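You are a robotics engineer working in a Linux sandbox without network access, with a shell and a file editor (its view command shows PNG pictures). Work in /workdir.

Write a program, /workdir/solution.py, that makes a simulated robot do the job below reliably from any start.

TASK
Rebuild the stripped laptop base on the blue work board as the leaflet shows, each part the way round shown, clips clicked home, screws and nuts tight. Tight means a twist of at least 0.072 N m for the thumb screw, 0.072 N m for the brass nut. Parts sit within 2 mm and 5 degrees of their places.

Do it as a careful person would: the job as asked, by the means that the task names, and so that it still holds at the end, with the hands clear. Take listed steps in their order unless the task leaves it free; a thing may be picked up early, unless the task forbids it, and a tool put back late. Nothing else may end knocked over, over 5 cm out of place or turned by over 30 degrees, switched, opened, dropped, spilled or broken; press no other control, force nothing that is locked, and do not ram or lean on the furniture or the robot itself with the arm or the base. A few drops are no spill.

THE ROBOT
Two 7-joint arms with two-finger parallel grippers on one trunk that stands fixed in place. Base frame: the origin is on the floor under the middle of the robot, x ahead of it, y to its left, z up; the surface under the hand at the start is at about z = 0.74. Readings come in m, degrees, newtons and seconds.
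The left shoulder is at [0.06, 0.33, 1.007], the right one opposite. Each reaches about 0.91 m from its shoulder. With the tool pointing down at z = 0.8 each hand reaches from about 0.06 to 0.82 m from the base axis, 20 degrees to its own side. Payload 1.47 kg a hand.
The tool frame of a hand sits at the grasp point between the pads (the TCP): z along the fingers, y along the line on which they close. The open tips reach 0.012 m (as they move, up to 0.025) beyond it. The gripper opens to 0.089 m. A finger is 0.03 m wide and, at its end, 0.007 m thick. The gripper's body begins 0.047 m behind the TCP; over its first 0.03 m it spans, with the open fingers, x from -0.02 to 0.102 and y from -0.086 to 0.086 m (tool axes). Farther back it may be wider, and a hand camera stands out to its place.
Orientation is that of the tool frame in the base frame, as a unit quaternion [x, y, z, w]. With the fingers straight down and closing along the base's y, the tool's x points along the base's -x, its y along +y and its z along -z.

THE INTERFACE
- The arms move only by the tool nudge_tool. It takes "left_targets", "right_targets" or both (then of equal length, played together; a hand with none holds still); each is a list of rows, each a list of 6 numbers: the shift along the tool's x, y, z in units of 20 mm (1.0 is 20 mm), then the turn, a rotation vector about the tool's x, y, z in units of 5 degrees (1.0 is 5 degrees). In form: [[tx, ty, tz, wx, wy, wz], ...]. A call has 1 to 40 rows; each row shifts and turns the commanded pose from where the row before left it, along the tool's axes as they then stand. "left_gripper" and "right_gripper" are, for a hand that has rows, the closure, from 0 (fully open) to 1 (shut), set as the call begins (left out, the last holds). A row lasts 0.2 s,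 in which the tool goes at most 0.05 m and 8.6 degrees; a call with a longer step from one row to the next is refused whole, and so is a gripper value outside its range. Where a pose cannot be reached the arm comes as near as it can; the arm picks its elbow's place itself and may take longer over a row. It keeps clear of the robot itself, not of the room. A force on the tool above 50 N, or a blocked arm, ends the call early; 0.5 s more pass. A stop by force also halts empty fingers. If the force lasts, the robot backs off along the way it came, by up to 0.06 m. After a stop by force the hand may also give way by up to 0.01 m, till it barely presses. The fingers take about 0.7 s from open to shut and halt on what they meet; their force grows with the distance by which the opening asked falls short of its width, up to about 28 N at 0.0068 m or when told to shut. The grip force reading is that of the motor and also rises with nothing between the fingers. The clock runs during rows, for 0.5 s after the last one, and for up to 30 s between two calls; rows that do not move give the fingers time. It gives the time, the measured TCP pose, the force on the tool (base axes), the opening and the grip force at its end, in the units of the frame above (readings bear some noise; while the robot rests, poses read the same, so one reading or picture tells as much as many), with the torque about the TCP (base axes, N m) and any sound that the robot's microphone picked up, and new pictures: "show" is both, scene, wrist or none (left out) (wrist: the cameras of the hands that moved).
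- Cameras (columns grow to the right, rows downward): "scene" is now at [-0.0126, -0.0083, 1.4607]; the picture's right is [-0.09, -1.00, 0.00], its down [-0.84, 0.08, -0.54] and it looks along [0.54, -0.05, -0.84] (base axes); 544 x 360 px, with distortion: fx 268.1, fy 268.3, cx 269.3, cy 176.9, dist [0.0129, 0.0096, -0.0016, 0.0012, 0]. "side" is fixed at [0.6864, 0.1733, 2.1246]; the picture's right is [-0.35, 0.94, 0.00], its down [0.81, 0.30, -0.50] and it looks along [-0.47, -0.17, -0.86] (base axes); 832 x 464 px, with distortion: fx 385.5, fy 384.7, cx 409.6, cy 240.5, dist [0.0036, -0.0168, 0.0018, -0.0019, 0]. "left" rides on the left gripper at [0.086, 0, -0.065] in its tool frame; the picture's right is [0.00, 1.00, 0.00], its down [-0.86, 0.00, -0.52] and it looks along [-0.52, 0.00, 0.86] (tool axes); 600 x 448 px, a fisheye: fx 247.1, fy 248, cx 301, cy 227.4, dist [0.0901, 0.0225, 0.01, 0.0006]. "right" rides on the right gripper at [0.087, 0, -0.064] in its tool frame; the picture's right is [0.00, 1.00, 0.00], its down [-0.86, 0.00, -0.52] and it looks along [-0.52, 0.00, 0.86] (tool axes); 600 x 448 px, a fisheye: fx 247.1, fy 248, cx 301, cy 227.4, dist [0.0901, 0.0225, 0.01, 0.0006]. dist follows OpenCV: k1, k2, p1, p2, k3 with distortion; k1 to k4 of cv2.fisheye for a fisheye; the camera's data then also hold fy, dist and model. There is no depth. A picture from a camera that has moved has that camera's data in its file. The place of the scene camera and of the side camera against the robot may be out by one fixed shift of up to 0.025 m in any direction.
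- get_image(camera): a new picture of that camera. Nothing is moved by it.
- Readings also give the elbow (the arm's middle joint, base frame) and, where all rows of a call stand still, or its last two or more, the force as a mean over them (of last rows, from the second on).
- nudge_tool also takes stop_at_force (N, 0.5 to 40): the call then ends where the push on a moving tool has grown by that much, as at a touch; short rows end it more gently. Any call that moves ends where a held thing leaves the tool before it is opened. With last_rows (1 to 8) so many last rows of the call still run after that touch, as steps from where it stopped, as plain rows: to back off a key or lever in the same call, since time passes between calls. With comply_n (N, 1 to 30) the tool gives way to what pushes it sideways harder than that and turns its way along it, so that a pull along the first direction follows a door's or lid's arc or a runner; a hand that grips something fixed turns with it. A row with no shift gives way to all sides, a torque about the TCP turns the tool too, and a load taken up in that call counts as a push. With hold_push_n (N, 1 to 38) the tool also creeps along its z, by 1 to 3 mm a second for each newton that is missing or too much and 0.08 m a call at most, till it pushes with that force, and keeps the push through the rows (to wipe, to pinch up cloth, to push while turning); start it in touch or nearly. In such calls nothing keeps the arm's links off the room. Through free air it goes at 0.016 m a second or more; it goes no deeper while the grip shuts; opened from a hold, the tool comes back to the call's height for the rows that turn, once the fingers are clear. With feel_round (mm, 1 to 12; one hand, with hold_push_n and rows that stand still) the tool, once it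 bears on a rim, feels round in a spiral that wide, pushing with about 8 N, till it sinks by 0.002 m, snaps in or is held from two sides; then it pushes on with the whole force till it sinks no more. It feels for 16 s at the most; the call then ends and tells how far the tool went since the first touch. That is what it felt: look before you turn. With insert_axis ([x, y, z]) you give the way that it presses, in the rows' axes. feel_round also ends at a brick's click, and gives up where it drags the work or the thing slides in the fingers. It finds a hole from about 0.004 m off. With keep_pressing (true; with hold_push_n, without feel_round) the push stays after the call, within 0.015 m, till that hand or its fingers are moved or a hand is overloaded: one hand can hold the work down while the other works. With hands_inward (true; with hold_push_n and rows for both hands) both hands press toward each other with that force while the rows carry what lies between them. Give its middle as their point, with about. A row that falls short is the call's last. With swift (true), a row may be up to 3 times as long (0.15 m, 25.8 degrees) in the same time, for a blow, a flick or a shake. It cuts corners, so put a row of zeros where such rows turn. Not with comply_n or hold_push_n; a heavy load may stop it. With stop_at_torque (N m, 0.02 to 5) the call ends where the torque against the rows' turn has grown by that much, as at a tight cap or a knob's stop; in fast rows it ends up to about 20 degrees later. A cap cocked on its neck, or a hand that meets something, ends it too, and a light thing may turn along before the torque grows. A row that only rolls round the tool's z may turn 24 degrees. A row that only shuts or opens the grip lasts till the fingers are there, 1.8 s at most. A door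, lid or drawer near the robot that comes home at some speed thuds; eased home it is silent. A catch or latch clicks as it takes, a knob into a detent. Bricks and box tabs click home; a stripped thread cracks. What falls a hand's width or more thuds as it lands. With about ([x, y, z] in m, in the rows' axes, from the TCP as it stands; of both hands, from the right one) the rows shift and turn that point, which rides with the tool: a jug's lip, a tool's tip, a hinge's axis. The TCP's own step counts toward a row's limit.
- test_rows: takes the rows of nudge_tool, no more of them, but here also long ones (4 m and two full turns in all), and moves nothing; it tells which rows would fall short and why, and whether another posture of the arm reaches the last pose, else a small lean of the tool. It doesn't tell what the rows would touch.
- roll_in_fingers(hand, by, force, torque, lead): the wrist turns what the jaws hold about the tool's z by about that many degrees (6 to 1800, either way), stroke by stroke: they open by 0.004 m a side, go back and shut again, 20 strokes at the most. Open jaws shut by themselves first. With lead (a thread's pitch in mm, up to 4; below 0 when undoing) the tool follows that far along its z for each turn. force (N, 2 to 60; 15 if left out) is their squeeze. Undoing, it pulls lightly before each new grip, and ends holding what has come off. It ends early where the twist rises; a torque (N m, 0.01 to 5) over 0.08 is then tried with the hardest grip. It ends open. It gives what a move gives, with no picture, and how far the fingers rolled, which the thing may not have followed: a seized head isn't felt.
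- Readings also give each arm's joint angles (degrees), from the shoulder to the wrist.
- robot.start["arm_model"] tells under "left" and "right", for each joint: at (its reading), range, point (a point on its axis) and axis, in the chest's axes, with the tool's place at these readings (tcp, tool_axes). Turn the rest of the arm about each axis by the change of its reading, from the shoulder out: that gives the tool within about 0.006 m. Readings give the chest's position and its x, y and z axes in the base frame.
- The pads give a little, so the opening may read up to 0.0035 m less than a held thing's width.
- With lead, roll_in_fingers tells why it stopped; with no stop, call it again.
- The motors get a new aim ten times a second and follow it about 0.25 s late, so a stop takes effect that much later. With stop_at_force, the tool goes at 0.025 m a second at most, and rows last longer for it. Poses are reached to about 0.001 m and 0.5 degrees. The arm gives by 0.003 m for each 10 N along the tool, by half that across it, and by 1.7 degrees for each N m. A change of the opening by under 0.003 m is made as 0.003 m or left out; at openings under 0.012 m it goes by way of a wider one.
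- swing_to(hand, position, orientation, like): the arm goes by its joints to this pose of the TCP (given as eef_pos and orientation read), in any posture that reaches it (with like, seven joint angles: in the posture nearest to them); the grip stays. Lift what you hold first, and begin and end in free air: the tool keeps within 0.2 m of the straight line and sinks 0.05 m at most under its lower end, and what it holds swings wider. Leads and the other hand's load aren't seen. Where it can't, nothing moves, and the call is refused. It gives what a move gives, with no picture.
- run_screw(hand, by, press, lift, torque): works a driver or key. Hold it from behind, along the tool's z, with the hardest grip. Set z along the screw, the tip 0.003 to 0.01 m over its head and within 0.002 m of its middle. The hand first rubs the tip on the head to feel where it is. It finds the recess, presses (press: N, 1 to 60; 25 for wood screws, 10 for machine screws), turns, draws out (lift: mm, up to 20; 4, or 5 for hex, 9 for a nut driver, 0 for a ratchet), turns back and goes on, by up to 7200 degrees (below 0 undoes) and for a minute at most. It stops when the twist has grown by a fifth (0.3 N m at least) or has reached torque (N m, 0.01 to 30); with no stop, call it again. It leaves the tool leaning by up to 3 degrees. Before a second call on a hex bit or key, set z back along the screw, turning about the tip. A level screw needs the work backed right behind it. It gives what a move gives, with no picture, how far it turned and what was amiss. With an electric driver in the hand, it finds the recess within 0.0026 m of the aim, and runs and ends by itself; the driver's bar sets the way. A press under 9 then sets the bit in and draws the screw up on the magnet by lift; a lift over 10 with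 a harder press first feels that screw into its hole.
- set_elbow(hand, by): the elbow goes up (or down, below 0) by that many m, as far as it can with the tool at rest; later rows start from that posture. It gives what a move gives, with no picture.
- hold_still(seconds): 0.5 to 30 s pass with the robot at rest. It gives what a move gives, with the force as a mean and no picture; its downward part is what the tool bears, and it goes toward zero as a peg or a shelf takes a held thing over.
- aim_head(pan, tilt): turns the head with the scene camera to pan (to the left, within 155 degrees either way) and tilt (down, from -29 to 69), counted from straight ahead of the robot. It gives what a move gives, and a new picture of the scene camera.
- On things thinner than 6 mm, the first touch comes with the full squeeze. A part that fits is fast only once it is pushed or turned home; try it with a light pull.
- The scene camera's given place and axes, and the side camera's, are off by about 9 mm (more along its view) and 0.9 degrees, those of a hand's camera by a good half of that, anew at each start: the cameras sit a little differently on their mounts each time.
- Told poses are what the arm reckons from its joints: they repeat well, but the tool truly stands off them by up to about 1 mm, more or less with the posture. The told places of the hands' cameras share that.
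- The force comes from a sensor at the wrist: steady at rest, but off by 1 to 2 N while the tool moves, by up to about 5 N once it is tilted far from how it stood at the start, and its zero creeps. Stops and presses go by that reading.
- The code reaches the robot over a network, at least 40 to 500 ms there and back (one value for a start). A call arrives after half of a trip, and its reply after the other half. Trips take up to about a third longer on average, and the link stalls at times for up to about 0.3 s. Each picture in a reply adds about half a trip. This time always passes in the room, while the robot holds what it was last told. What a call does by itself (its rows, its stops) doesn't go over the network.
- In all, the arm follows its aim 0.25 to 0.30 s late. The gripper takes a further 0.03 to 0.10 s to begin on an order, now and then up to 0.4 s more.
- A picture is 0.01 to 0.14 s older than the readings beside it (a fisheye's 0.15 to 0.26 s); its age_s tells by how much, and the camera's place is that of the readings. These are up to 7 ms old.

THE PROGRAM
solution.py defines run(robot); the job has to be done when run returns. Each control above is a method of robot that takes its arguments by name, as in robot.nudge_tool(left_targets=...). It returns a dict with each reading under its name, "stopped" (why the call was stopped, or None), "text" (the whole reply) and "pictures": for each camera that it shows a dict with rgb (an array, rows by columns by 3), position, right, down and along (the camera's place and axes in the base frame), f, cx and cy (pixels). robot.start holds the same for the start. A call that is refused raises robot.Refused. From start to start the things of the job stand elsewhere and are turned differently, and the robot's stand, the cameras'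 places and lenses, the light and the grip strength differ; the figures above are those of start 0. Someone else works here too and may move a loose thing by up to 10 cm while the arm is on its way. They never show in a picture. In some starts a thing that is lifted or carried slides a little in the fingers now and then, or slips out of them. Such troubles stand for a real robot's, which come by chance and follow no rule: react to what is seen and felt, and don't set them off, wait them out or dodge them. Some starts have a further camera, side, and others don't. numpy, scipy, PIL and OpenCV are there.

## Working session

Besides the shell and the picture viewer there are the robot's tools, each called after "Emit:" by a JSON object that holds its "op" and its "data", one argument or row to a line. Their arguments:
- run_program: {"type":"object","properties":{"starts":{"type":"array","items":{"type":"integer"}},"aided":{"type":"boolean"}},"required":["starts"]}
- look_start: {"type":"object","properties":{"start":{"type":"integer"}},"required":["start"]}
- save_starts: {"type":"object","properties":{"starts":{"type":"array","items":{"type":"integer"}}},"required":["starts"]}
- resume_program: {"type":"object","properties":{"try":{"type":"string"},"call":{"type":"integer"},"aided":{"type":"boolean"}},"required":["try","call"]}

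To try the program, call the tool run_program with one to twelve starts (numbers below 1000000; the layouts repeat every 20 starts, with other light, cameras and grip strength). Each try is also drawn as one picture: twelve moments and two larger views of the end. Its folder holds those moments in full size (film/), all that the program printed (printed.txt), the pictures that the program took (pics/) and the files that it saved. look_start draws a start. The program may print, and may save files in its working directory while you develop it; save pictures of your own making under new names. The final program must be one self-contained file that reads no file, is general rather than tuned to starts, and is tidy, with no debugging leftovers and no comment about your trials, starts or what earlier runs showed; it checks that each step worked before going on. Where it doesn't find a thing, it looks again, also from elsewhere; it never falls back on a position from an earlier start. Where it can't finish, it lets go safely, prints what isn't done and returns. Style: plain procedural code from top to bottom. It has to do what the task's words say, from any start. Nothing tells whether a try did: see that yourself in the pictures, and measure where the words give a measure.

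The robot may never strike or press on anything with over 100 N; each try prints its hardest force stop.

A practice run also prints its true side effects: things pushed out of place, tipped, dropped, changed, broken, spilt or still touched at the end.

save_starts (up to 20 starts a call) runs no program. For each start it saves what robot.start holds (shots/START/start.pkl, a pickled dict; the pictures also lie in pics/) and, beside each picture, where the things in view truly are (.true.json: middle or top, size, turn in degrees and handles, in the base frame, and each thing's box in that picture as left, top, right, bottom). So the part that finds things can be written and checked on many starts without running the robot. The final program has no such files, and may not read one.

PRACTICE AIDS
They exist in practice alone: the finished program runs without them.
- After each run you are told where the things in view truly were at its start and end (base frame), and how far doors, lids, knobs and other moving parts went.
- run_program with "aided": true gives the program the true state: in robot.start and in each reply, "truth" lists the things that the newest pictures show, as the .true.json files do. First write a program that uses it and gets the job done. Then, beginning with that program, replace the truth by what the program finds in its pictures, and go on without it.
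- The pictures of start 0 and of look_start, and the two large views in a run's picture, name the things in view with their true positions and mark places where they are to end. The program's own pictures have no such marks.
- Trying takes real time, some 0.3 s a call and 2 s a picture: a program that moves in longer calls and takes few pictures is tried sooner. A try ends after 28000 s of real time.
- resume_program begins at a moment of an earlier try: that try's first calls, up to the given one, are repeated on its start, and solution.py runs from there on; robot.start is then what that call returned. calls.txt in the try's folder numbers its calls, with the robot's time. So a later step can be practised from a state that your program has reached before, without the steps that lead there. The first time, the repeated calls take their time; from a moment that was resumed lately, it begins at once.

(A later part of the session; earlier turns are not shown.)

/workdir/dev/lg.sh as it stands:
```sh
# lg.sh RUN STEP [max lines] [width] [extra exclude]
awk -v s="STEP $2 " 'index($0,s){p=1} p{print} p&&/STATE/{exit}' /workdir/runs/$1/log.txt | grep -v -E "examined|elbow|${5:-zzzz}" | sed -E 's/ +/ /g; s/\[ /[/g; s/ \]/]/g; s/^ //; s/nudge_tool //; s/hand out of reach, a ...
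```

Emit:
{"op": "run_program", "data": {
  "starts": [122,136,120,132,129,128,124,135,134,125,123,133],
  "aided": true
}}

```text
start 122: the program ran to its end; ended at 927 s after 429 calls; force stops 0; side effects: none; picture: runs/014_start122/film.png
truly, at the start (base frame, m): laptop speaker middle [0.632, 0.429, 0.748], turned -1.0 degrees; laptop speaker middle [0.412, 0.364, 0.754], turned 158.0 degrees; red port card middle [0.525, 0.175, 0.76], turned -90.0 degrees; orange switch card middle [0.518, 0.315, 0.76], turned -90.0 degrees; laptop mainboard middle [0.658, -0.32, 0.77], turned -90.0 degrees; socket processor middle [0.435, -0.102, 0.757], turned -90.0 degrees; laptop heat sink middle [0.51, -0.265, 0.761], turned -90.0 degrees; laptop fan middle [0.42, -0.397, 0.753], turned -52.0 degrees; power jack middle [0.423, 0.209, 0.754], turned -61.0 degrees; small drive middle [0.61, 0.185, 0.752], turned -90.0 degrees; thumb screw middle [0.575, 0.375, 0.754], turned -13.0 degrees; thumb screw middle [0.532, 0.358, 0.754], turned 153.0 degrees; brass nut middle [0.468, -0.459, 0.753], turned 0.0 degrees; brass nut middle [0.413, -0.204, 0.753], turned -87.0 degrees; laptop memory middle [0.435, 0.088, 0.758], turned -90.0 degrees; laptop memory middle [0.435, -0.014, 0.758], turned -90.0 degrees
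truly, at the end (base frame, m): laptop speaker middle [0.501, -0.129, 0.757], turned -90.0 degrees; laptop speaker middle [0.501, 0.071, 0.757], turned 90.0 degrees; red port card middle [0.525, 0.175, 0.76], turned -90.0 degrees; orange switch card middle [0.518, 0.315, 0.76], turned -90.0 degrees; laptop mainboard middle [0.572, -0.087, 0.766], turned -90.0 degrees; socket processor middle [0.435, -0.102, 0.757], turned -90.0 degrees; laptop heat sink middle [0.51, -0.264, 0.761], turned -90.0 degrees; laptop fan middle [0.42, -0.397, 0.753], turned -52.0 degrees; power jack middle [0.423, 0.209, 0.754], turned -61.0 degrees; small drive middle [0.61, 0.185, 0.752], turned -90.0 degrees; thumb screw middle [0.576, -0.242, 0.755], turned 105.0 degrees; thumb screw middle [0.619, -0.095, 0.762], turned -155.0 degrees; brass nut middle [0.413, -0.204, 0.753], turned -87.0 degrees; laptop memory middle [0.435, 0.088, 0.758], turned -90.0 degrees; laptop memory middle [0.435, -0.014, 0.758], turned -90.0 degrees; radio card middle [0.435, -0.168, 0.757], turned -90.0 degrees
Traceback (most recent call last):
  File "solution.py", line 2084, in run
    note("STEP", i, STEPS[i][0]); ok = do_step(STEPS[i]); save_state(i)
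                                       ~~~~~~~^^^^^^^^^^
  File "solution.py", line 1988, in do_step
    plan = approach(thing, seat_of(step))
  File "solution.py", line 1587, in approach
    travel(hand, above(hand, thing, plan["tool"]), FULL_GAP)
    ~~~~~~^^^^^^^^^^^^^^^^^^^^^^^^^^^^^^^^^^^^^^^^^^^^^^^^^^
  File "solution.py", line 1375, in travel
    reply = move({hand: stops + [pose]}, None if gap is None else {hand: gap}, stride, rest)
  File "solution.py", line 667, in move
    reply = play({hand: mine[first:first + 41] for hand, mine in poses.items()}, **options)
  File "solution.py", line 630, in play
    reply = ask("nudge_tool", **options)
  File "solution.py", line 2014, in ask
    if time.time() - DEV["t0"] > LIMIT: note("TIME LIMIT"); raise TimeoutError("dev time limit")
                                                            ^^^^^^^^^^^^^^^^^^^^^^^^^^^^^^^^^^^^
TimeoutError: dev time limit

start 136: the program ran to its end; ended at 825 s after 334 calls; force stops 0; side effects: lt screw is still touched; picture: runs/014_start136/film.png
truly, at the start (base frame, m): laptop speaker middle [0.561, 0.351, 0.754], turned -59.0 degrees; laptop speaker middle [0.392, 0.036, 0.754], turned -78.0 degrees; red port card middle [0.525, 0.125, 0.76], turned -90.0 degrees; orange switch card middle [0.518, 0.265, 0.76], turned -90.0 degrees; laptop mainboard middle [0.658, -0.37, 0.77], turned -90.0 degrees; socket processor middle [0.435, -0.152, 0.757], turned -90.0 degrees; laptop heat sink middle [0.51, -0.315, 0.761], turned -90.0 degrees; laptop fan middle [0.385, -0.323, 0.752], turned -54.0 degrees; power jack middle [0.426, 0.183, 0.754], turned 32.0 degrees; small drive middle [0.61, 0.135, 0.752], turned -90.0 degrees; thumb screw middle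 [0.481, 0.355, 0.754], turned -9.0 degrees; thumb screw middle [0.472, 0.097, 0.754], turned -9.0 degrees; brass nut middle [0.425, -0.428, 0.753], turned -68.0 degrees; brass nut middle [0.54, -0.403, 0.753], turned 64.0 degrees; laptop memory middle [0.435, 0.038, 0.758], turned -90.0 degrees; laptop memory middle [0.435, -0.064, 0.758], turned -90.0 degrees
truly, at the end (base frame, m): laptop speaker middle [0.561, 0.351, 0.754], turned -59.0 degrees; laptop speaker middle [0.392, 0.036, 0.754], turned -78.0 degrees; red port card middle [0.525, 0.125, 0.76], turned -90.0 degrees; orange switch card middle [0.518, 0.265, 0.76], turned -90.0 degrees; laptop mainboard middle [0.573, -0.138, 0.766], turned -90.0 degrees; socket processor middle [0.435, -0.152, 0.757], turned -90.0 degrees; laptop heat sink middle [0.51, -0.315, 0.761], turned -90.0 degrees; laptop fan middle [0.383, -0.323, 0.752], turned -54.0 degrees; power jack middle [0.426, 0.183, 0.754], turned 32.0 degrees; small drive middle [0.61, 0.135, 0.752], turned -90.0 degrees; thumb screw middle [0.618, -0.146, 0.777], turned 163.0 degrees; thumb screw middle [0.619, -0.146, 0.762], turned -168.0 degrees; brass nut middle [0.54, -0.403, 0.753], turned 64.0 degrees; laptop memory middle [0.435, 0.038, 0.758], turned -90.0 degrees; laptop memory middle [0.435, -0.064, 0.758], turned -90.0 degrees; radio card middle [0.435, -0.218, 0.757], turned -90.0 degrees
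Traceback (most recent call last):
  File "solution.py", line 2084, in run
    note("STEP", i, STEPS[i][0]); ok = do_step(STEPS[i]); save_state(i)
                                       ~~~~~~~^^^^^^^^^^
  File "solution.py", line 1994, in do_step
    hand = plan["hand"] if in_seat(thing, step) else move_part(thing, step, plan)
                                                     ~~~~~~~~~^^^^^^^^^^^^^^^^^^^
  File "solution.py", line 1975, in move_part
    elif plan and put(thing, step, plan):
                  ~~~^^^^^^^^^^^^^^^^^^^
  File "solution.py", line 1827, in put
    stay(hand, 3, hold_push_n=force + 1, feel_round=2.5)
    ~~~~^^^^^^^^^^^^^^^^^^^^^^^^^^^^^^^^^^^^^^^^^^^^^^^^
  File "solution.py", line 674, in stay
    return play({hand: [aim_of(hand)] * (rows + 1)}, **options)
  File "solution.py", line 630, in play
    reply = ask("nudge_tool", **options)
  File "solution.py", line 2014, in ask
    if time.time() - DEV["t0"] > LIMIT: note("TIME LIMIT"); raise TimeoutError("dev time limit")
                                                            ^^^^^^^^^^^^^^^^^^^^^^^^^^^^^^^^^^^^
TimeoutError: dev time limit

start 120: the program ran to its end; ended at 1100 s after 515 calls; force stops 0; side effects: lt screw is still touched; picture: runs/014_start120/film.png
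truly, at the start (base frame, m): laptop speaker middle [0.382, 0.252, 0.754], turned -95.0 degrees; laptop speaker middle [0.452, 0.357, 0.754], turned -94.0 degrees; red port card middle [0.425, 0.125, 0.76], turned -90.0 degrees; orange switch card middle [0.418, 0.265, 0.76], turned -90.0 degrees; laptop mainboard middle [0.558, -0.37, 0.77], turned -90.0 degrees; socket processor middle [0.335, -0.152, 0.757], turned -90.0 degrees; laptop heat sink middle [0.41, -0.315, 0.761], turned -90.0 degrees; laptop fan middle [0.351, -0.508, 0.753], turned 88.0 degrees; power jack middle [0.312, 0.243, 0.754], turned -163.0 degrees; small drive middle [0.51, 0.135, 0.752], turned -90.0 degrees; thumb screw middle [0.487, 0.357, 0.754], turned 87.0 degrees; thumb screw middle [0.281, 0.273, 0.746], turned -34.0 degrees; brass nut middle [0.485, -0.466, 0.753], turned -30.0 degrees; brass nut middle [0.314, -0.292, 0.753], turned -47.0 degrees; laptop memory middle [0.335, 0.038, 0.758], turned -90.0 degrees; laptop memory middle [0.335, -0.064, 0.758], turned -90.0 degrees
truly, at the end (base frame, m): laptop speaker middle [0.382, 0.252, 0.754], turned -95.0 degrees; laptop speaker middle [0.452, 0.357, 0.754], turned -94.0 degrees; red port card middle [0.425, 0.125, 0.76], turned -90.0 degrees; orange switch card middle [0.418, 0.265, 0.76], turned -90.0 degrees; laptop mainboard middle [0.472, -0.139, 0.766], turned -90.0 degrees; socket processor middle [0.335, -0.152, 0.757], turned -90.0 degrees; laptop heat sink middle [0.41, -0.315, 0.761], turned -90.0 degrees; laptop fan middle [0.352, -0.508, 0.753], turned 88.0 degrees; power jack middle [0.312, 0.243, 0.754], turned -163.0 degrees; small drive middle [0.51, 0.135, 0.752], turned -90.0 degrees; thumb screw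 middle [0.518, -0.146, 0.762], turned 14.0 degrees; thumb screw middle [0.427, -0.06, 0.776], turned -142.0 degrees; brass nut middle [0.485, -0.466, 0.753], turned -30.0 degrees; brass nut middle [0.314, -0.292, 0.753], turned -47.0 degrees; laptop memory middle [0.335, 0.038, 0.758], turned -90.0 degrees; laptop memory middle [0.335, -0.064, 0.758], turned -90.0 degrees
FAILED 9 screw
Traceback (most recent call last):
  File "solution.py", line 2084, in run
    note("STEP", i, STEPS[i][0]); ok = do_step(STEPS[i]); save_state(i)
                                       ~~~~~~~^^^^^^^^^^
  File "solution.py", line 1994, in do_step
    hand = plan["hand"] if in_seat(thing, step) else move_part(thing, step, plan)
                                                     ~~~~~~~~~^^^^^^^^^^^^^^^^^^^
  File "solution.py", line 1975, in move_part
    elif plan and put(thing, step, plan):
                  ~~~^^^^^^^^^^^^^^^^^^^
  File "solution.py", line 1832, in put
    thing["fast"] = name in THREADED and landed and holds(plan) and start_thread(hand)
                                                                    ~~~~~~~~~~~~^^^^^^
  File "solution.py", line 1795, in start_thread
    move({hand: [end]})
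    ~~~~^^^^^^^^^^^^^^^
  File "solution.py", line 667, in move
    reply = play({hand: mine[first:first + 41] for hand, mine in poses.items()}, **options)
  File "solution.py", line 630, in play
    reply = ask("nudge_tool", **options)
  File "solution.py", line 2014, in ask
    if time.time() - DEV["t0"] > LIMIT: note("TIME LIMIT"); raise TimeoutError("dev time limit")
                                                            ^^^^^^^^^^^^^^^^^^^^^^^^^^^^^^^^^^^^
TimeoutError: dev time limit

start 132: the program ran to its end; ended at 742 s after 368 calls; force stops 0; side effects: none; picture: runs/014_start132/film.png
truly, at the start (base frame, m): laptop speaker middle [0.546, 0.492, 0.754], turned 19.0 degrees; laptop speaker middle [0.414, 0.502, 0.754], turned -7.0 degrees; red port card middle [0.475, 0.275, 0.76], turned -90.0 degrees; orange switch card middle [0.468, 0.415, 0.76], turned -90.0 degrees; laptop mainboard middle [0.608, -0.22, 0.77], turned -90.0 degrees; socket processor middle [0.385, -0.002, 0.757], turned -90.0 degrees; laptop heat sink middle [0.46, -0.165, 0.761], turned -90.0 degrees; laptop fan middle [0.335, -0.216, 0.752], turned -124.0 degrees; power jack middle [0.582, 0.434, 0.754], turned -27.0 degrees; small drive middle [0.56, 0.285, 0.752], turned -90.0 degrees; thumb screw middle [0.354, 0.435, 0.754], turned -84.0 degrees; thumb screw middle [0.358, 0.283, 0.754], turned 19.0 degrees; brass nut middle [0.321, 0.028, 0.745], turned -69.0 degrees; brass nut middle [0.46, -0.307, 0.753], turned 120.0 degrees; laptop memory middle [0.385, 0.188, 0.758], turned -90.0 degrees; laptop memory middle [0.385, 0.086, 0.758], turned -90.0 degrees
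truly, at the end (base frame, m): laptop speaker middle [0.546, 0.492, 0.754], turned 19.0 degrees; laptop speaker middle [0.414, 0.502, 0.754], turned -7.0 degrees; red port card middle [0.475, 0.275, 0.76], turned -90.0 degrees; orange switch card middle [0.468, 0.415, 0.76], turned -90.0 degrees; laptop mainboard middle [0.522, 0.011, 0.767], turned -90.0 degrees; socket processor middle [0.532, -0.023, 0.764], turned -90.0 degrees; laptop heat sink middle [0.574, -0.032, 0.763], turned -90.0 degrees; laptop fan middle [0.333, -0.216, 0.752], turned -124.0 degrees; power jack middle [0.582, 0.434, 0.754], turned -27.0 degrees; small drive middle [0.56, 0.285, 0.752], turned -90.0 degrees; thumb screw middle [0.354, 0.435, 0.754], turned -84.0 degrees; brass nut middle [0.532, 0.005, 0.774], turned -7.0 degrees; laptop memory middle [0.385, 0.188, 0.758], turned -90.0 degrees; laptop memory middle [0.385, 0.086, 0.758], turned -90.0 degrees; radio card middle [0.385, -0.068, 0.757], turned -90.0 degrees; clock cell middle [0.392, 0.27, 0.758], turned -90.0 degrees

start 129: the program ran to its end; ended at 677 s after 297 calls; force stops 0; side effects: none; picture: runs/014_start129/film.png
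truly, at the start (base frame, m): laptop speaker middle [0.485, 0.415, 0.753], turned -15.0 degrees; laptop speaker middle [0.393, 0.208, 0.754], turned -172.0 degrees; red port card middle [0.475, 0.175, 0.76], turned -90.0 degrees; orange switch card middle [0.468, 0.315, 0.76], turned -90.0 degrees; laptop mainboard middle [0.608, -0.32, 0.77], turned -90.0 degrees; socket processor middle [0.385, -0.102, 0.757], turned -90.0 degrees; laptop heat sink middle [0.46, -0.265, 0.761], turned -90.0 degrees; laptop fan middle [0.471, -0.375, 0.753], turned -144.0 degrees; power jack middle [0.317, 0.339, 0.747], turned -60.0 degrees; small drive middle [0.56, 0.185, 0.752], turned -90.0 degrees; thumb screw middle [0.386, 0.324, 0.754], turned -84.0 degrees; thumb screw middle [0.371, 0.247, 0.754], turned 100.0 degrees; brass nut middle [0.404, -0.444, 0.753], turned -178.0 degrees; brass nut middle [0.328, -0.426, 0.746], turned -66.0 degrees; laptop memory middle [0.385, 0.088, 0.758], turned -90.0 degrees; laptop memory middle [0.385, -0.014, 0.758], turned -90.0 degrees
truly, at the end (base frame, m): laptop speaker middle [0.485, 0.415, 0.753], turned -15.0 degrees; laptop speaker middle [0.393, 0.208, 0.754], turned -172.0 degrees; red port card middle [0.475, 0.175, 0.76], turned -90.0 degrees; orange switch card middle [0.468, 0.315, 0.76], turned -90.0 degrees; laptop mainboard middle [0.522, -0.088, 0.767], turned -90.0 degrees; socket processor middle [0.532, -0.122, 0.764], turned -90.0 degrees; laptop heat sink middle [0.574, -0.131, 0.763], turned -89.0 degrees; laptop fan middle [0.471, -0.375, 0.753], turned -144.0 degrees; power jack middle [0.576, 0.109, 0.758], turned -90.0 degrees; small drive middle [0.56, 0.185, 0.752], turned -90.0 degrees; thumb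 screw middle [0.387, 0.323, 0.754], turned -57.0 degrees; thumb screw middle [0.372, 0.248, 0.754], turned 59.0 degrees; brass nut middle [0.532, -0.094, 0.774], turned 167.0 degrees; brass nut middle [0.532, -0.15, 0.774], turned 66.0 degrees; laptop memory middle [0.385, 0.088, 0.758], turned -90.0 degrees; laptop memory middle [0.385, -0.014, 0.758], turned -90.0 degrees

start 128: the program ran to its end; ended at 614 s after 330 calls; force stops 1, the hardest at 50 N; side effects: none; picture: runs/014_start128/film.png
truly, at the start (base frame, m): laptop speaker middle [0.57, 0.504, 0.754], turned 88.0 degrees; laptop speaker middle [0.33, 0.292, 0.752], turned 55.0 degrees; red port card middle [0.475, 0.275, 0.76], turned -90.0 degrees; orange switch card middle [0.468, 0.415, 0.76], turned -90.0 degrees; laptop mainboard middle [0.608, -0.22, 0.77], turned -90.0 degrees; socket processor middle [0.385, -0.002, 0.757], turned -90.0 degrees; laptop heat sink middle [0.344, -0.377, 0.75], turned 17.0 degrees; laptop fan middle [0.466, -0.258, 0.753], turned 14.0 degrees; power jack middle [0.33, 0.45, 0.746], turned -164.0 degrees; small drive middle [0.56, 0.285, 0.752], turned -90.0 degrees; thumb screw middle [0.425, 0.44, 0.754], turned 15.0 degrees; thumb screw middle [0.426, 0.242, 0.754], turned -86.0 degrees; brass nut middle [0.327, -0.153, 0.745], turned -114.0 degrees; brass nut middle [0.365, -0.121, 0.753], turned -65.0 degrees; laptop memory middle [0.385, 0.188, 0.758], turned -90.0 degrees; laptop memory middle [0.385, 0.086, 0.758], turned -90.0 degrees
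truly, at the end (base frame, m): laptop speaker middle [0.57, 0.504, 0.754], turned 88.0 degrees; laptop speaker middle [0.329, 0.292, 0.752], turned 55.0 degrees; red port card middle [0.475, 0.275, 0.76], turned -90.0 degrees; orange switch card middle [0.468, 0.415, 0.76], turned -90.0 degrees; laptop mainboard middle [0.522, 0.012, 0.766], turned -90.0 degrees; socket processor middle [0.532, -0.022, 0.764], turned -90.0 degrees; laptop heat sink middle [0.574, -0.032, 0.763], turned -90.0 degrees; laptop fan middle [0.466, -0.258, 0.753], turned 14.0 degrees; power jack middle [0.576, 0.209, 0.758], turned -90.0 degrees; small drive middle [0.56, 0.285, 0.752], turned -90.0 degrees; thumb screw middle [0.425, 0.44, 0.754], turned 15.0 degrees; brass nut middle [0.327, -0.153, 0.745], turned -114.0 degrees; brass nut middle [0.365, -0.121, 0.753], turned -65.0 degrees; laptop memory middle [0.494, 0.05, 0.764], turned -90.0 degrees; laptop memory middle [0.546, 0.05, 0.764], turned -90.0 degrees; radio card middle [0.488, -0.014, 0.764], turned -90.0 degrees

start 124: the program ran to its end; ended at 751 s after 428 calls; force stops 0; side effects: none; picture: runs/014_start124/film.png
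truly, at the start (base frame, m): laptop speaker middle [0.254, 0.327, 0.754], turned 42.0 degrees; laptop speaker middle [0.266, 0.414, 0.754], turned -129.0 degrees; red port card middle [0.375, 0.275, 0.76], turned -90.0 degrees; orange switch card middle [0.368, 0.415, 0.76], turned -90.0 degrees; laptop mainboard middle [0.508, -0.22, 0.77], turned -90.0 degrees; socket processor middle [0.285, -0.002, 0.757], turned -90.0 degrees; laptop heat sink middle [0.334, -0.176, 0.761], turned -82.0 degrees; laptop fan middle [0.306, -0.351, 0.753], turned 27.0 degrees; power jack middle [0.223, 0.189, 0.748], turned -170.0 degrees; small drive middle [0.46, 0.285, 0.752], turned -90.0 degrees; thumb screw middle [0.408, 0.479, 0.754], turned -18.0 degrees; thumb screw middle [0.338, 0.359, 0.754], turned -57.0 degrees; brass nut middle [0.434, -0.359, 0.753], turned 80.0 degrees; brass nut middle [0.25, -0.07, 0.753], turned 111.0 degrees; laptop memory middle [0.285, 0.188, 0.758], turned -90.0 degrees; laptop memory middle [0.285, 0.086, 0.758], turned -90.0 degrees
truly, at the end (base frame, m): laptop speaker middle [0.35, 0.17, 0.757], turned 90.0 degrees; laptop speaker middle [0.351, -0.03, 0.757], turned -90.0 degrees; red port card middle [0.416, 0.204, 0.76], turned -90.0 degrees; orange switch card middle [0.476, 0.155, 0.76], turned -90.0 degrees; laptop mainboard middle [0.508, -0.22, 0.77], turned -90.0 degrees; socket processor middle [0.285, -0.002, 0.757], turned -90.0 degrees; laptop heat sink middle [0.307, -0.223, 0.753], turned -91.0 degrees; laptop fan middle [0.503, -0.034, 0.756], turned -90.0 degrees; power jack middle [0.476, 0.208, 0.758], turned -90.0 degrees; small drive middle [0.418, 0.15, 0.757], turned -90.0 degrees; thumb screw middle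 [0.409, 0.48, 0.754], turned 42.0 degrees; thumb screw middle [0.34, 0.359, 0.754], turned -18.0 degrees; brass nut middle [0.434, -0.359, 0.753], turned 80.0 degrees; brass nut middle [0.25, -0.07, 0.753], turned 111.0 degrees; laptop memory middle [0.285, 0.188, 0.758], turned -90.0 degrees; laptop memory middle [0.285, 0.086, 0.758], turned -90.0 degrees

start 135: the program ran to its end; ended at 1375 s after 593 calls; force stops 0; side effects: none; picture: runs/014_start135/film.png
truly, at the start (base frame, m): laptop speaker middle [0.44, 0.387, 0.754], turned 1.0 degrees; laptop speaker middle [0.373, 0.289, 0.748], turned 87.0 degrees; red port card middle [0.525, 0.225, 0.76], turned -90.0 degrees; orange switch card middle [0.518, 0.365, 0.76], turned -90.0 degrees; laptop mainboard middle [0.658, -0.27, 0.77], turned -90.0 degrees; socket processor middle [0.435, -0.052, 0.757], turned -90.0 degrees; laptop heat sink middle [0.484, -0.215, 0.761], turned -67.0 degrees; laptop fan middle [0.517, -0.349, 0.753], turned -40.0 degrees; power jack middle [0.641, 0.421, 0.754], turned 61.0 degrees; small drive middle [0.609, 0.248, 0.752], turned -13.0 degrees; thumb screw middle [0.613, 0.453, 0.754], turned -128.0 degrees; thumb screw middle [0.45, 0.439, 0.754], turned 136.0 degrees; brass nut middle [0.413, -0.298, 0.753], turned 100.0 degrees; brass nut middle [0.482, -0.419, 0.753], turned 75.0 degrees; laptop memory middle [0.435, 0.138, 0.758], turned -90.0 degrees; laptop memory middle [0.435, 0.036, 0.758], turned -90.0 degrees
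truly, at the end (base frame, m): laptop speaker middle [0.44, 0.387, 0.754], turned 1.0 degrees; laptop speaker middle [0.5, 0.12, 0.757], turned 90.0 degrees; red port card middle [0.565, 0.154, 0.76], turned -90.0 degrees; orange switch card middle [0.66, 0.044, 0.755], turned -117.0 degrees; laptop mainboard middle [0.658, -0.27, 0.77], turned -90.0 degrees; socket processor middle [0.435, -0.052, 0.757], turned -90.0 degrees; laptop heat sink middle [0.485, -0.215, 0.761], turned -67.0 degrees; laptop fan middle [0.517, -0.349, 0.753], turned -40.0 degrees; power jack middle [0.626, 0.158, 0.758], turned -90.0 degrees; small drive middle [0.568, 0.1, 0.757], turned -90.0 degrees; thumb screw middle [0.615, 0.452, 0.754], turned -43.0 degrees; thumb screw middle [0.452, 0.44, 0.754], turned 47.0 degrees; brass nut middle [0.413, -0.298, 0.753], turned 100.0 degrees; brass nut middle [0.482, -0.419, 0.753], turned 75.0 degrees; laptop memory middle [0.435, 0.138, 0.758], turned -90.0 degrees; laptop memory middle [0.435, 0.036, 0.758], turned -90.0 degrees
FAILED 4 switch card
Traceback (most recent call last):
  File "solution.py", line 2084, in run
    note("STEP", i, STEPS[i][0]); ok = do_step(STEPS[i]); save_state(i)
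                                       ~~~~~~~^^^^^^^^^^
  File "solution.py", line 1995, in do_step
    if hand and secure(thing, step, hand):
                ~~~~~~^^^^^^^^^^^^^^^^^^^
  File "solution.py", line 1933, in secure
    if not (fast and name in THREADED or inspect(thing, step, hand) and seated(thing, step)):
                                         ~~~~~~~^^^^^^^^^^^^^^^^^^^
  File "solution.py", line 1855, in inspect
    views.append(look_at(hand, thing))
                 ~~~~~~~^^^^^^^^^^^^^
  File "solution.py", line 1551, in look_at
    return account_for([look(hand)], thing)[0]
                        ~~~~^^^^^^
  File "solution.py", line 2023, in look
    view = _look(camera)
  File "solution.py", line 775, in look
    return make_view(camera, ask("get_image", camera=camera)["pictures"][camera])
                             ~~~^^^^^^^^^^^^^^^^^^^^^^^^^^^^
  File "solution.py", line 2014, in ask
    if time.time() - DEV["t0"] > LIMIT: note("TIME LIMIT"); raise TimeoutError("dev time limit")
                                                            ^^^^^^^^^^^^^^^^^^^^^^^^^^^^^^^^^^^^
TimeoutError: dev time limit

start 134: the program ran to its end; ended at 1096 s after 704 calls; force stops 0; side effects: none; picture: runs/014_start134/film.png
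truly, at the start (base frame, m): laptop speaker middle [0.391, 0.41, 0.754], turned 38.0 degrees; laptop speaker middle [0.526, 0.313, 0.754], turned 73.0 degrees; red port card middle [0.475, 0.225, 0.76], turned -90.0 degrees; orange switch card middle [0.468, 0.365, 0.76], turned -90.0 degrees; laptop mainboard middle [0.608, -0.27, 0.77], turned -90.0 degrees; socket processor middle [0.385, -0.052, 0.757], turned -90.0 degrees; laptop heat sink middle [0.418, -0.211, 0.759], turned 62.0 degrees; laptop fan middle [0.458, -0.431, 0.751], turned -150.0 degrees; power jack middle [0.329, 0.319, 0.746], turned 99.0 degrees; small drive middle [0.56, 0.235, 0.752], turned -90.0 degrees; thumb screw middle [0.342, 0.083, 0.754], turned -90.0 degrees; thumb screw middle [0.532, 0.457, 0.754], turned -12.0 degrees; brass nut middle [0.329, -0.367, 0.745], turned -41.0 degrees; brass nut middle [0.416, -0.295, 0.753], turned 11.0 degrees; laptop memory middle [0.385, 0.138, 0.758], turned -90.0 degrees; laptop memory middle [0.385, 0.036, 0.758], turned -90.0 degrees
truly, at the end (base frame, m): laptop speaker middle [0.391, 0.41, 0.754], turned 38.0 degrees; laptop speaker middle [0.526, 0.313, 0.754], turned 73.0 degrees; red port card middle [0.475, 0.225, 0.76], turned -90.0 degrees; orange switch card middle [0.468, 0.365, 0.76], turned -90.0 degrees; laptop mainboard middle [0.523, -0.038, 0.766], turned -90.0 degrees; socket processor middle [0.533, -0.073, 0.764], turned -90.0 degrees; laptop heat sink middle [0.576, -0.082, 0.763], turned -90.0 degrees; laptop fan middle [0.458, -0.431, 0.751], turned -150.0 degrees; power jack middle [0.329, 0.319, 0.746], turned 99.0 degrees; small drive middle [0.56, 0.235, 0.752], turned -90.0 degrees; thumb screw middle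 [0.342, 0.081, 0.754], turned -80.0 degrees; thumb screw middle [0.534, 0.456, 0.754], turned -17.0 degrees; brass nut middle [0.329, -0.367, 0.745], turned -41.0 degrees; brass nut middle [0.416, -0.295, 0.753], turned 11.0 degrees; laptop memory middle [0.547, 0.0, 0.764], turned -90.0 degrees; laptop memory middle [0.485, -0.097, 0.767], turned -176.0 degrees
Traceback (most recent call last):
  File "solution.py", line 2084, in run
    note("STEP", i, STEPS[i][0]); ok = do_step(STEPS[i]); save_state(i)
                                       ~~~~~~~^^^^^^^^^^
  File "solution.py", line 1985, in do_step
    thing = next_part(step, leads)
  File "solution.py", line 1963, in next_part
    world["things"] += [{**lead, "guessed": True} for lead in itertools.islice(leads, 1)]
                                                              ~~~~~~~~~~~~~~~~^^^^^^^^^^
  File "solution.py", line 1542, in look_for
    found = search(name, survey_round(centre), 2, centre, (125, 140), (0, 10))
                         ~~~~~~~~~~~~^^^^^^^^
  File "solution.py", line 1534, in survey_round
    views.append(look(hand))
                 ~~~~^^^^^^
  File "solution.py", line 2023, in look
    view = _look(camera)
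  File "solution.py", line 775, in look
    return make_view(camera, ask("get_image", camera=camera)["pictures"][camera])
                             ~~~^^^^^^^^^^^^^^^^^^^^^^^^^^^^
  File "solution.py", line 2014, in ask
    if time.time() - DEV["t0"] > LIMIT: note("TIME LIMIT"); raise TimeoutError("dev time limit")
                                                            ^^^^^^^^^^^^^^^^^^^^^^^^^^^^^^^^^^^^
TimeoutError: dev time limit

start 125: the program ran to its end; ended at 840 s after 530 calls; force stops 0; side effects: none; picture: runs/014_start125/film.png
truly, at the start (base frame, m): laptop speaker middle [0.501, 0.512, 0.754], turned 149.0 degrees; laptop speaker middle [0.575, 0.468, 0.754], turned 75.0 degrees; red port card middle [0.475, 0.275, 0.76], turned -90.0 degrees; orange switch card middle [0.468, 0.415, 0.76], turned -90.0 degrees; laptop mainboard middle [0.608, -0.22, 0.77], turned -90.0 degrees; socket processor middle [0.385, -0.002, 0.757], turned -90.0 degrees; laptop heat sink middle [0.381, -0.164, 0.753], turned -176.0 degrees; laptop fan middle [0.486, -0.177, 0.753], turned 138.0 degrees; power jack middle [0.324, 0.327, 0.747], turned 67.0 degrees; small drive middle [0.56, 0.285, 0.752], turned -90.0 degrees; thumb screw middle [0.395, 0.434, 0.754], turned 36.0 degrees; thumb screw middle [0.556, 0.405, 0.754], turned -40.0 degrees; brass nut middle [0.39, -0.321, 0.753], turned 7.0 degrees; brass nut middle [0.501, -0.365, 0.753], turned -102.0 degrees; laptop memory middle [0.385, 0.188, 0.758], turned -90.0 degrees; laptop memory middle [0.385, 0.086, 0.758], turned -90.0 degrees
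truly, at the end (base frame, m): laptop speaker middle [0.501, 0.513, 0.754], turned 151.0 degrees; laptop speaker middle [0.575, 0.468, 0.754], turned 75.0 degrees; red port card middle [0.475, 0.275, 0.76], turned -90.0 degrees; orange switch card middle [0.468, 0.415, 0.76], turned -90.0 degrees; laptop mainboard middle [0.522, 0.012, 0.766], turned -90.0 degrees; socket processor middle [0.532, -0.022, 0.764], turned -90.0 degrees; laptop heat sink middle [0.574, -0.032, 0.763], turned -90.0 degrees; laptop fan middle [0.486, -0.177, 0.753], turned 138.0 degrees; power jack middle [0.324, 0.327, 0.747], turned 67.0 degrees; small drive middle [0.56, 0.285, 0.752], turned -90.0 degrees; brass nut middle [0.39, -0.321, 0.753], turned 7.0 degrees; brass nut middle [0.501, -0.365, 0.753], turned -102.0 degrees; laptop memory middle [0.385, 0.188, 0.758], turned -90.0 degrees; laptop memory middle [0.546, 0.05, 0.764], turned -90.0 degrees; radio card middle [0.488, -0.014, 0.764], turned -90.0 degrees; clock cell middle [0.49, -0.047, 0.763], turned -20.0 degrees

start 123: the program ran to its end; ended at 463 s after 269 calls; force stops 0; side effects: none; picture: runs/014_start123/film.png
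truly, at the start (base frame, m): laptop speaker middle [0.629, 0.496, 0.754], turned 82.0 degrees; laptop speaker middle [0.564, 0.511, 0.754], turned -122.0 degrees; red port card middle [0.525, 0.325, 0.76], turned -90.0 degrees; orange switch card middle [0.518, 0.465, 0.76], turned -90.0 degrees; laptop mainboard middle [0.658, -0.17, 0.77], turned -90.0 degrees; socket processor middle [0.435, 0.048, 0.757], turned -90.0 degrees; laptop heat sink middle [0.44, -0.098, 0.753], turned -83.0 degrees; laptop fan middle [0.452, -0.328, 0.752], turned -173.0 degrees; power jack middle [0.455, 0.354, 0.754], turned -26.0 degrees; small drive middle [0.61, 0.335, 0.752], turned -90.0 degrees; thumb screw middle [0.46, 0.542, 0.754], turned -95.0 degrees; thumb screw middle [0.437, 0.472, 0.754], turned -30.0 degrees; brass nut middle [0.392, -0.202, 0.753], turned -45.0 degrees; brass nut middle [0.54, -0.317, 0.753], turned 150.0 degrees; laptop memory middle [0.435, 0.238, 0.758], turned -90.0 degrees; laptop memory middle [0.435, 0.136, 0.758], turned -90.0 degrees
truly, at the end (base frame, m): laptop speaker middle [0.629, 0.496, 0.754], turned 82.0 degrees; laptop speaker middle [0.564, 0.511, 0.754], turned -122.0 degrees; red port card middle [0.525, 0.325, 0.76], turned -90.0 degrees; orange switch card middle [0.518, 0.465, 0.76], turned -90.0 degrees; laptop mainboard middle [0.573, 0.062, 0.766], turned -90.0 degrees; socket processor middle [0.583, 0.028, 0.764], turned 0.0 degrees; laptop heat sink middle [0.44, -0.098, 0.753], turned -83.0 degrees; laptop fan middle [0.452, -0.328, 0.752], turned -173.0 degrees; power jack middle [0.455, 0.354, 0.754], turned -26.0 degrees; small drive middle [0.61, 0.335, 0.752], turned -90.0 degrees; thumb screw middle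 [0.461, 0.54, 0.754], turned -68.0 degrees; thumb screw middle [0.439, 0.471, 0.754], turned -49.0 degrees; brass nut middle [0.392, -0.202, 0.753], turned -45.0 degrees; brass nut middle [0.54, -0.317, 0.753], turned 150.0 degrees; laptop memory middle [0.435, 0.238, 0.758], turned -90.0 degrees; laptop memory middle [0.435, 0.136, 0.758], turned -90.0 degrees
FAILED 10 processor

start 133: the program ran to its end; ended at 925 s after 433 calls; force stops 0; side effects: none; picture: runs/014_start133/film.png
truly, at the start (base frame, m): laptop speaker middle [0.387, 0.357, 0.754], turned 0.0 degrees; laptop speaker middle [0.311, 0.276, 0.754], turned -53.0 degrees; red port card middle [0.375, 0.125, 0.76], turned -90.0 degrees; orange switch card middle [0.368, 0.265, 0.76], turned -90.0 degrees; laptop mainboard middle [0.508, -0.37, 0.77], turned -90.0 degrees; socket processor middle [0.285, -0.152, 0.757], turned -90.0 degrees; laptop heat sink middle [0.36, -0.315, 0.761], turned -90.0 degrees; laptop fan middle [0.342, -0.525, 0.752], turned 162.0 degrees; power jack middle [0.48, 0.249, 0.754], turned -150.0 degrees; small drive middle [0.46, 0.135, 0.752], turned -90.0 degrees; thumb screw middle [0.247, -0.044, 0.754], turned -87.0 degrees; thumb screw middle [0.398, 0.196, 0.754], turned -108.0 degrees; brass nut middle [0.369, -0.399, 0.753], turned 177.0 degrees; brass nut middle [0.233, -0.417, 0.745], turned -124.0 degrees; laptop memory middle [0.285, 0.038, 0.758], turned -90.0 degrees; laptop memory middle [0.285, -0.064, 0.758], turned -90.0 degrees
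truly, at the end (base frame, m): laptop speaker middle [0.387, 0.357, 0.754], turned 0.0 degrees; laptop speaker middle [0.311, 0.276, 0.754], turned -53.0 degrees; red port card middle [0.374, 0.125, 0.76], turned -92.0 degrees; orange switch card middle [0.368, 0.266, 0.76], turned -90.0 degrees; laptop mainboard middle [0.422, -0.138, 0.766], turned -90.0 degrees; socket processor middle [0.285, -0.152, 0.757], turned -90.0 degrees; laptop heat sink middle [0.36, -0.315, 0.761], turned -90.0 degrees; laptop fan middle [0.342, -0.526, 0.752], turned 162.0 degrees; power jack middle [0.48, 0.249, 0.754], turned -150.0 degrees; small drive middle [0.46, 0.135, 0.752], turned -90.0 degrees; thumb screw middle [0.401, 0.141, 0.754], turned -114.0 degrees; thumb screw middle [0.468, -0.146, 0.762], turned -169.0 degrees; brass nut middle [0.369, -0.399, 0.753], turned 177.0 degrees; brass nut middle [0.233, -0.417, 0.745], turned -124.0 degrees; laptop memory middle [0.285, 0.038, 0.758], turned -90.0 degrees; laptop memory middle [0.285, -0.064, 0.758], turned -90.0 degrees
FAILED 9 screw
Traceback (most recent call last):
  File "solution.py", line 2084, in run
    note("STEP", i, STEPS[i][0]); ok = do_step(STEPS[i]); save_state(i)
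                                       ~~~~~~~^^^^^^^^^^
  File "solution.py", line 1985, in do_step
    thing = next_part(step, leads)
  File "solution.py", line 1963, in next_part
    world["things"] += [{**lead, "guessed": True} for lead in itertools.islice(leads, 1)]
                                                              ~~~~~~~~~~~~~~~~^^^^^^^^^^
  File "solution.py", line 1542, in look_for
    found = search(name, survey_round(centre), 2, centre, (125, 140), (0, 10))
                         ~~~~~~~~~~~~^^^^^^^^
  File "solution.py", line 1533, in survey_round
    travel(hand, overlooking(hand, point + offset, 125, easy_wrist(hand)), FULL_GAP)
    ~~~~~~^^^^^^^^^^^^^^^^^^^^^^^^^^^^^^^^^^^^^^^^^^^^^^^^^^^^^^^^^^^^^^^^^^^^^^^^^^
  File "solution.py", line 1375, in travel
    reply = move({hand: stops + [pose]}, None if gap is None else {hand: gap}, stride, rest)
  File "solution.py", line 667, in move
    reply = play({hand: mine[first:first + 41] for hand, mine in poses.items()}, **options)
  File "solution.py", line 630, in play
    reply = ask("nudge_tool", **options)
  File "solution.py", line 2014, in ask
    if time.time() - DEV["t0"] > LIMIT: note("TIME LIMIT"); raise TimeoutError("dev time limit")
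                                                            ^^^^^^^^^^^^^^^^^^^^^^^^^^^^^^^^^^^^
TimeoutError: dev time limit
```

```bash
cd /workdir/dev; for r in ../runs/014_*; do echo $r $(grep -E "STEP|STATE|FAILED" $r/log.txt | awk '{ if ($4=="STEP") printf " | %s", $5; else if ($4=="STATE") printf " %ss", $7; else printf " FAIL" }'); done; sh lg.sh 014_start120 9 90 175
```

```text
../runs/014_start120 451s | 7 574s | 9 2684s FAIL | 8
../runs/014_start122 433s | 1 572s | 2 1663s | 7 1761s | 9
../runs/014_start123 483s | 7 618s | 10 1539s FAIL
../runs/014_start124 441s | 0 626s | 1 741s | 2 1071s | 3 1495s | 4 1789s | 5 1908s | 6 2393s
../runs/014_start125 437s | 7 557s | 17 1804s | 16 2087s | 14 2348s | 10 2685s | 11 2878s | 18 3051s
../runs/014_start128 464s | 6 729s | 7 811s | 10 894s | 11 1143s | 16 1452s | 17 1593s | 14 1781s | 15 2116s | 18 2352s
../runs/014_start129 440s | 6 737s | 7 803s | 10 875s | 11 984s | 12 1782s | 13 2769s
../runs/014_start132 352s | 7 456s | 10 1032s | 11 1208s | 12 2498s | 13 3090s
../runs/014_start133 437s | 7 556s | 9 3289s FAIL | 8
../runs/014_start134 457s | 7 747s | 10 964s | 11 1780s | 14 2705s | 16
../runs/014_start135 482s | 6 1775s | 5 1986s | 4 2710s FAIL | 3 2875s | 1
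../runs/014_start136 441s | 7 575s | 9
64 p029 141.2 STEP 9 screw
67 p030 149.7 plan left hand over [[-21.44 -0.03 -10.4] r[-0.1 90. 0.1]] 21.37 6.07 0.68
69 p031 156.9 plan left hand over [[-23.44 0.2 -10.4] r[0.4 90. -0.4]] 21.37 2.25 0.35
71 p032 159.4 plan left move [[-21.44 -0.4 20.7] r[-126.7 -1.2 -126.7]] 18.37 33.67 0.53
73 p033 162.8 plan left hand over [[-23.44 0.2 -10.4] r[0.4 90. -0.4]] 21.37 2.35 0.34
75 p033 167.4 down -0.05 [-0.26 0.13 0.05] 21.20 [-0.2 0. 0.2]
76 p033 169.1 shut [[0.95 -0.72 1.04] r[0.2 0.4 0.]] 3.60 [0.9 0.4 3.7] 0.1
80 p034 173.9 plan left move [[-21.44 -0.39 20.7] r[-126.7 -1.2 -126.7]] 21.37 71.91 0.67
82 p035 177.7 plan left move [[-21.44 -0.18 20.7] r[-127. -0.5 -127.]] 21.37 71.66 0.59
84 p035 183.0 down 6.07 [0.59 -0.09 -6.07] 21.20 [-0.4 0.1 2.1]
88 p036 194.4 plan right move [[-23.47 15.04 2.2] r[-69.2 69.3 -69.3]] 20.80 72.04 0.77
90 p037 198.3 plan right move [[-23.32 15.27 2.2] r[-69. 69.8 -69.8]] 20.80 71.90 0.68
92 p037 203.5 down 4.12 [-0.27 -0.96 -4.12] 20.40 [-0.2 -0.5 0.5]
96 p038 214.8 plan left move [[-23.44 0.51 5.7] r[126.7 -1.4 126.7]] 18.37 78.51 0.51
98 p039 218.8 plan left move [[-23.43 0.74 5.7] r[126.4 -2. 126.4]] 18.36 78.58 0.64
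100 p039 223.9 down 4.74 [-0.05 0.74 -4.74] 18.80 [-0.1 0.2 0.7]
103 p040 229.8 plan left move [[-23.43 0.97 20.7] r[126.1 -2.6 126.1]] 18.36 80.20 0.58
105 p041 233.8 plan left move [[-23.42 1.21 20.7] r[125.8 -3.2 125.8]] 18.35 80.10 0.48
107 p041 239.1 down 4.75 [0.14 0.22 -4.75] 18.40 [-0.5 0. 0.8]
110 p042 244.1 plan left move [[-21.49 0.39 2.2] r[69.8 68.5 68.5]] 23.80 27.50 0.63
112 p043 247.8 plan left move [[-21.49 0.6 2.2] r[70. 68.1 68.1]] 23.80 27.00 0.74
114 p043 252.1 down -0.25 [-0.57 0.18 0.25] 24.00 [-0.2 0.3 0.8]
115 p043 253.3 shut [[0.41 -0.3 0.05] r[-0. 0.1 -0.1]] 14.90 [-0.3 -0.2 0.7] 22.8
116 p044 253.3 in hand [0.04 -0.3 0.02] [0.01 -0.04 -0.03]
119 p044 259.9 laid [0.02 0.4 -0.24] [-0.3 0. 0.6]
124 p045 272.7 plan right hand over [[-21.43 0.86 -10.4] r[1.8 90. -1.8]] 21.36 2.02 0.57
126 p046 275.8 plan right hand over [[-21.42 1.07 -10.4] r[2.2 90. -2.2]] 21.36 1.93 0.56
128 p046 279.9 down 0.52 [0.13 0.36 -0.52] 21.60 [-0.2 0. 0.]
129 p046 281.1 shut [[-0.2 -0.08 0.32] r[0.3 0. 0.]] 12.00 [-0.3 -0.2 0.] 21.6
130 p047 281.1 in hand [-0.25 -0.1 0.02] [-0. -0.56 -0.01]
134 p048 297.6 offered [1.04 -0.48 -1.15] 0.74 [[-46.52 0.54 -30.58] r[-0.2 0.2 -0.2]]
136 p049 299.5 offered [-0.33 -0.74 -1.75] 0.66 [[-1.23 0.13 -21.44] r[-0.3 0.4 -0.2]]
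138 p049 302.9 down -0.02 [-0.47 -0.32 0.02] 20.00 [-0.6 0.2 0.]
139 p049 304.1 shut [[0.53 0.11 0.06] r[-0. 0. -0.3]] 12.00 [-0.9 -0.6 0.4] 19.9
140 p050 304.1 in hand [-0.21 -0.09 0.48] [-0.02 0.26 -0.]
150 p052 325.4 slip 0.51 0.51 [1.71 -0.06 -1.68] [-0. 0.24 0.]
150 p052 325.4 host mainboard [0.36 0.49 0.87] [0.01 0.03 -0.01] 0.52
151 p052 328.4 touch [[0.44 0.3 3.32] r[-0.1 -0.2 -0.2]] [-0.5 -0.1 0.4] [0.03 -0.07 -0.01] 12.00
152 p052 334.1 !! the left went: [-0.0011, 0.001, -0.0001] | stopped in row 3 (left hand): it sank and bears again, or is held from two sides; 
152 p052 334.1 felt [[-0.2 -0.33 3.02] r[0.2 -0.9 -0.2]] [-1. -0.1 1.5]
153 p052 335.5 eased [[-0.2 -0.33 3.02] r[0.2 -0.9 -0.2]] [-0.8 0. 0.5]
154 p052 340.1 turned [[0.52 0.17 0.59] r[0.1 -0.3 -89.7]] [1. 0.6 3.4] [0.03 -0.05 0.]
155 p052 341.9 pulled [[0.61 0.07 0.49] r[0.1 -0.2 -89.7]] [2.1 -2.4 -3.2]
160 p052 350.9 set stopped in row 11 (left hand): the force on the tool changed by as much as was asked; the commanded pose now lies on the row's line, as far along as the too
162 p052 359.1 stroke 49.87 [0.47 0.18 -0.2] 12.00 [-0.7 -0.4 0.6] [0.09 -0.06 -0.01]
164 p052 367.0 stroke 49.88 [0.27 0.28 -0.2] 12.40 [0.6 -1.5 0.6] [0.06 -0.13 -0.02]
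166 p052 374.8 stroke 50.04 [-0.13 -0.12 -0.7] 12.00 [-0.9 -0.8 0.8] [0.06 -0.09 -0.01]
168 p052 383.5 !! stopped in row 13 (left hand): the held thing left the tool; 
168 p052 383.5 stroke 82.66 [0.37 -0.92 1.9] 10.00 [-0.5 -0.2 1.8] [0.04 -0.1 -0.01]
170 p052 389.3 !! roll_in_fingers fingers rolled: 0.0 | strokes: 0 | stopped: the grip shut on nothing
170 p052 389.3 rolled 1007.54 [-0.23 0.48 1.6] 0.00 [-0.8 -0.2 0.9] [39.2 48.8 10.1 74.3 -9.1 57.6 25.]
172 p052 394.8 !! stopped in row 9 (left hand): the held thing left the tool; 
172 p052 394.8 stroke 179.87 [0.57 -0.72 1.5] 10.00 [0.3 -0.8 3.2] [0.1 -0.1 0.]
174 p052 399.1 !! roll_in_fingers fingers rolled: 0.0 | strokes: 0 | stopped: the jaws are shut, and hold nothing
174 p052 399.1 rolled 1137.67 [0.07 -0.22 1.5] 0.00 [-0.8 -0.6 1.2] [33.4 50.2 19. 73.8 -17.2 58.6 -21.]
176 p052 403.6 !! stopped in row 2 (left hand): the held thing left the tool; 
176 p052 403.6 stroke 310.05 [0.57 0.18 1.8] 9.20 [-0.4 -0.5 1.8] [0.07 -0.08 -0.01]
178 p052 408.6 !! roll_in_fingers fingers rolled: 0.0 | strokes: 0 | stopped: the jaws are shut, and hold nothing
178 p052 408.6 rolled 1137.62 [0.47 0.28 1.6] 0.00 [-0.9 -0.5 0.9] [39.5 48.7 9.6 74.5 -8.6 57.2 24.4]
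180 p052 412.5 !! stopped in row 2 (left hand): the held thing left the tool; 
180 p052 412.5 stroke 310.21 [0.07 -0.62 1.2] 9.60 [-0.7 0.2 1.3] [0.08 -0.05 -0.01]
182 p052 417.2 !! roll_in_fingers fingers rolled: 0.0 | strokes: 0 | stopped: the grip shut on nothing
182 p052 417.2 rolled 1137.41 [-0.13 0.18 1.3] 0.00 [-0.6 -0.9 1.] [33.6 50. 18.6 73.9 -16.7 58.6 -21.4]
184 p052 421.3 !! stopped in row 1 (left hand): the held thing left the tool; 
184 p052 421.3 stroke 310.30 [1.07 -0.52 1.7] 9.60 [0.2 -0.4 3.2] [0.08 -0.09 -0.01]
186 p052 426.7 !! roll_in_fingers fingers rolled: 0.0 | strokes: 0 | stopped: the grip shut on nothing
186 p052 426.7 rolled 1137.10 [0.57 0.08 1.5] 0.00 [-0.8 -0.6 0.9] [39.8 49. 9.2 73.8 -8.2 57.9 24.3]
188 p052 430.4 !! stopped in row 1 (left hand): the held thing left the tool; 
188 p052 430.4 stroke 310.25 [0.17 0.08 1.3] 9.60 [-0.6 -0.2 1.3] [0.1 -0.1 0.]
190 p052 436.0 !! roll_in_fingers fingers rolled: 0.0 | strokes: 0 | stopped: the jaws are shut, and hold nothing
190 p052 436.0 rolled 1136.86 [-0.13 -0.22 1.4] 0.00 [-0.7 -1.3 1.5] [33.8 49.9 18.3 74.1 -16.6 58.3 -21.4]
192 p052 442.7 stroke 49.56 [0.17 -0.12 0.7] 10.40 [-1. -0.5 3.5] [0.15 -0.12 0.]
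194 p052 453.4 !! roll_in_fingers fingers rolled: 120.0 | strokes: 2
194 p052 453.4 rolled 1397.29 [-0.23 -0.02 -0.5] 18.00 [-0.5 -0.4 0.6] [26.8 52.8 29.6 73.3 -27. 60.7 -86.5]
196 p052 458.2 !! stopped in row 2 (left hand): the held thing left the tool; 
196 p052 458.2 stroke 310.12 [0.67 0.28 0.9] 10.40 [-1.2 -0.1 1.3] [0.11 -0.07 0.]
198 p052 481.4 !! roll_in_fingers fingers rolled: 120.0 | strokes: 3
198 p052 481.4 rolled 1397.18 [-0.23 0.68 -0.8] 12.80 [-1.2 -1.1 0.4] [21.9 55.4 37.8 73. -34.5 62.8 -134.4]
200 p052 489.3 stroke 49.91 [0.07 -0.02 0.5] 10.00 [-0.8 -0.4 3.3] [0.17 -0.12 -0.01]
202 p052 494.6 !! roll_in_fingers fingers rolled: 0.0 | strokes: 0 | stopped: the jaws are shut, and hold nothing
202 p052 494.6 rolled 1657.26 [0.37 -1.02 0.6] 0.00 [-0.8 -0.7 0.7] [41.1 49. 7.2 73.8 -6.1 57.6 23.3]
204 p052 499.1 !! stopped in row 2 (left hand): the held thing left the tool; 
204 p052 499.1 stroke 309.86 [-0.63 0.48 1.2] 9.60 [-1.6 -0.5 2.3] [0.13 -0.08 -0.01]
206 p052 510.0 !! roll_in_fingers fingers rolled: 120.0 | strokes: 2
206 p052 510.0 rolled 1657.40 [-0.23 0.38 0.4] 12.80 [-0.7 -1.2 0.5] [22.3 55.1 37.2 73. -33.9 62.7 -133.3]
210 p053 520.5 plan right put [[0. -0. 31.43] r[-127.3 -127.3 -0.]] 21.30 0.24 0.48
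212 p054 523.2 plan right put [[0. -0. 31.43] r[127.3 127.3 0.]] 21.30 0.17 0.42
214 p054 528.1 down 0.08 [-0.1 -0.49 -0.08] 21.20 [-0.3 0.3 -0.2]
215 p054 529.2 shut [[-0.08 0.58 0.08] r[0. 0. -0.2]] 4.40 [-0.3 0.3 -0.2] 0.1
219 p055 534.4 plan right put [[-0. 0. 31.43] r[-127.3 127.3 0.]] 21.30 0.11 0.41
```

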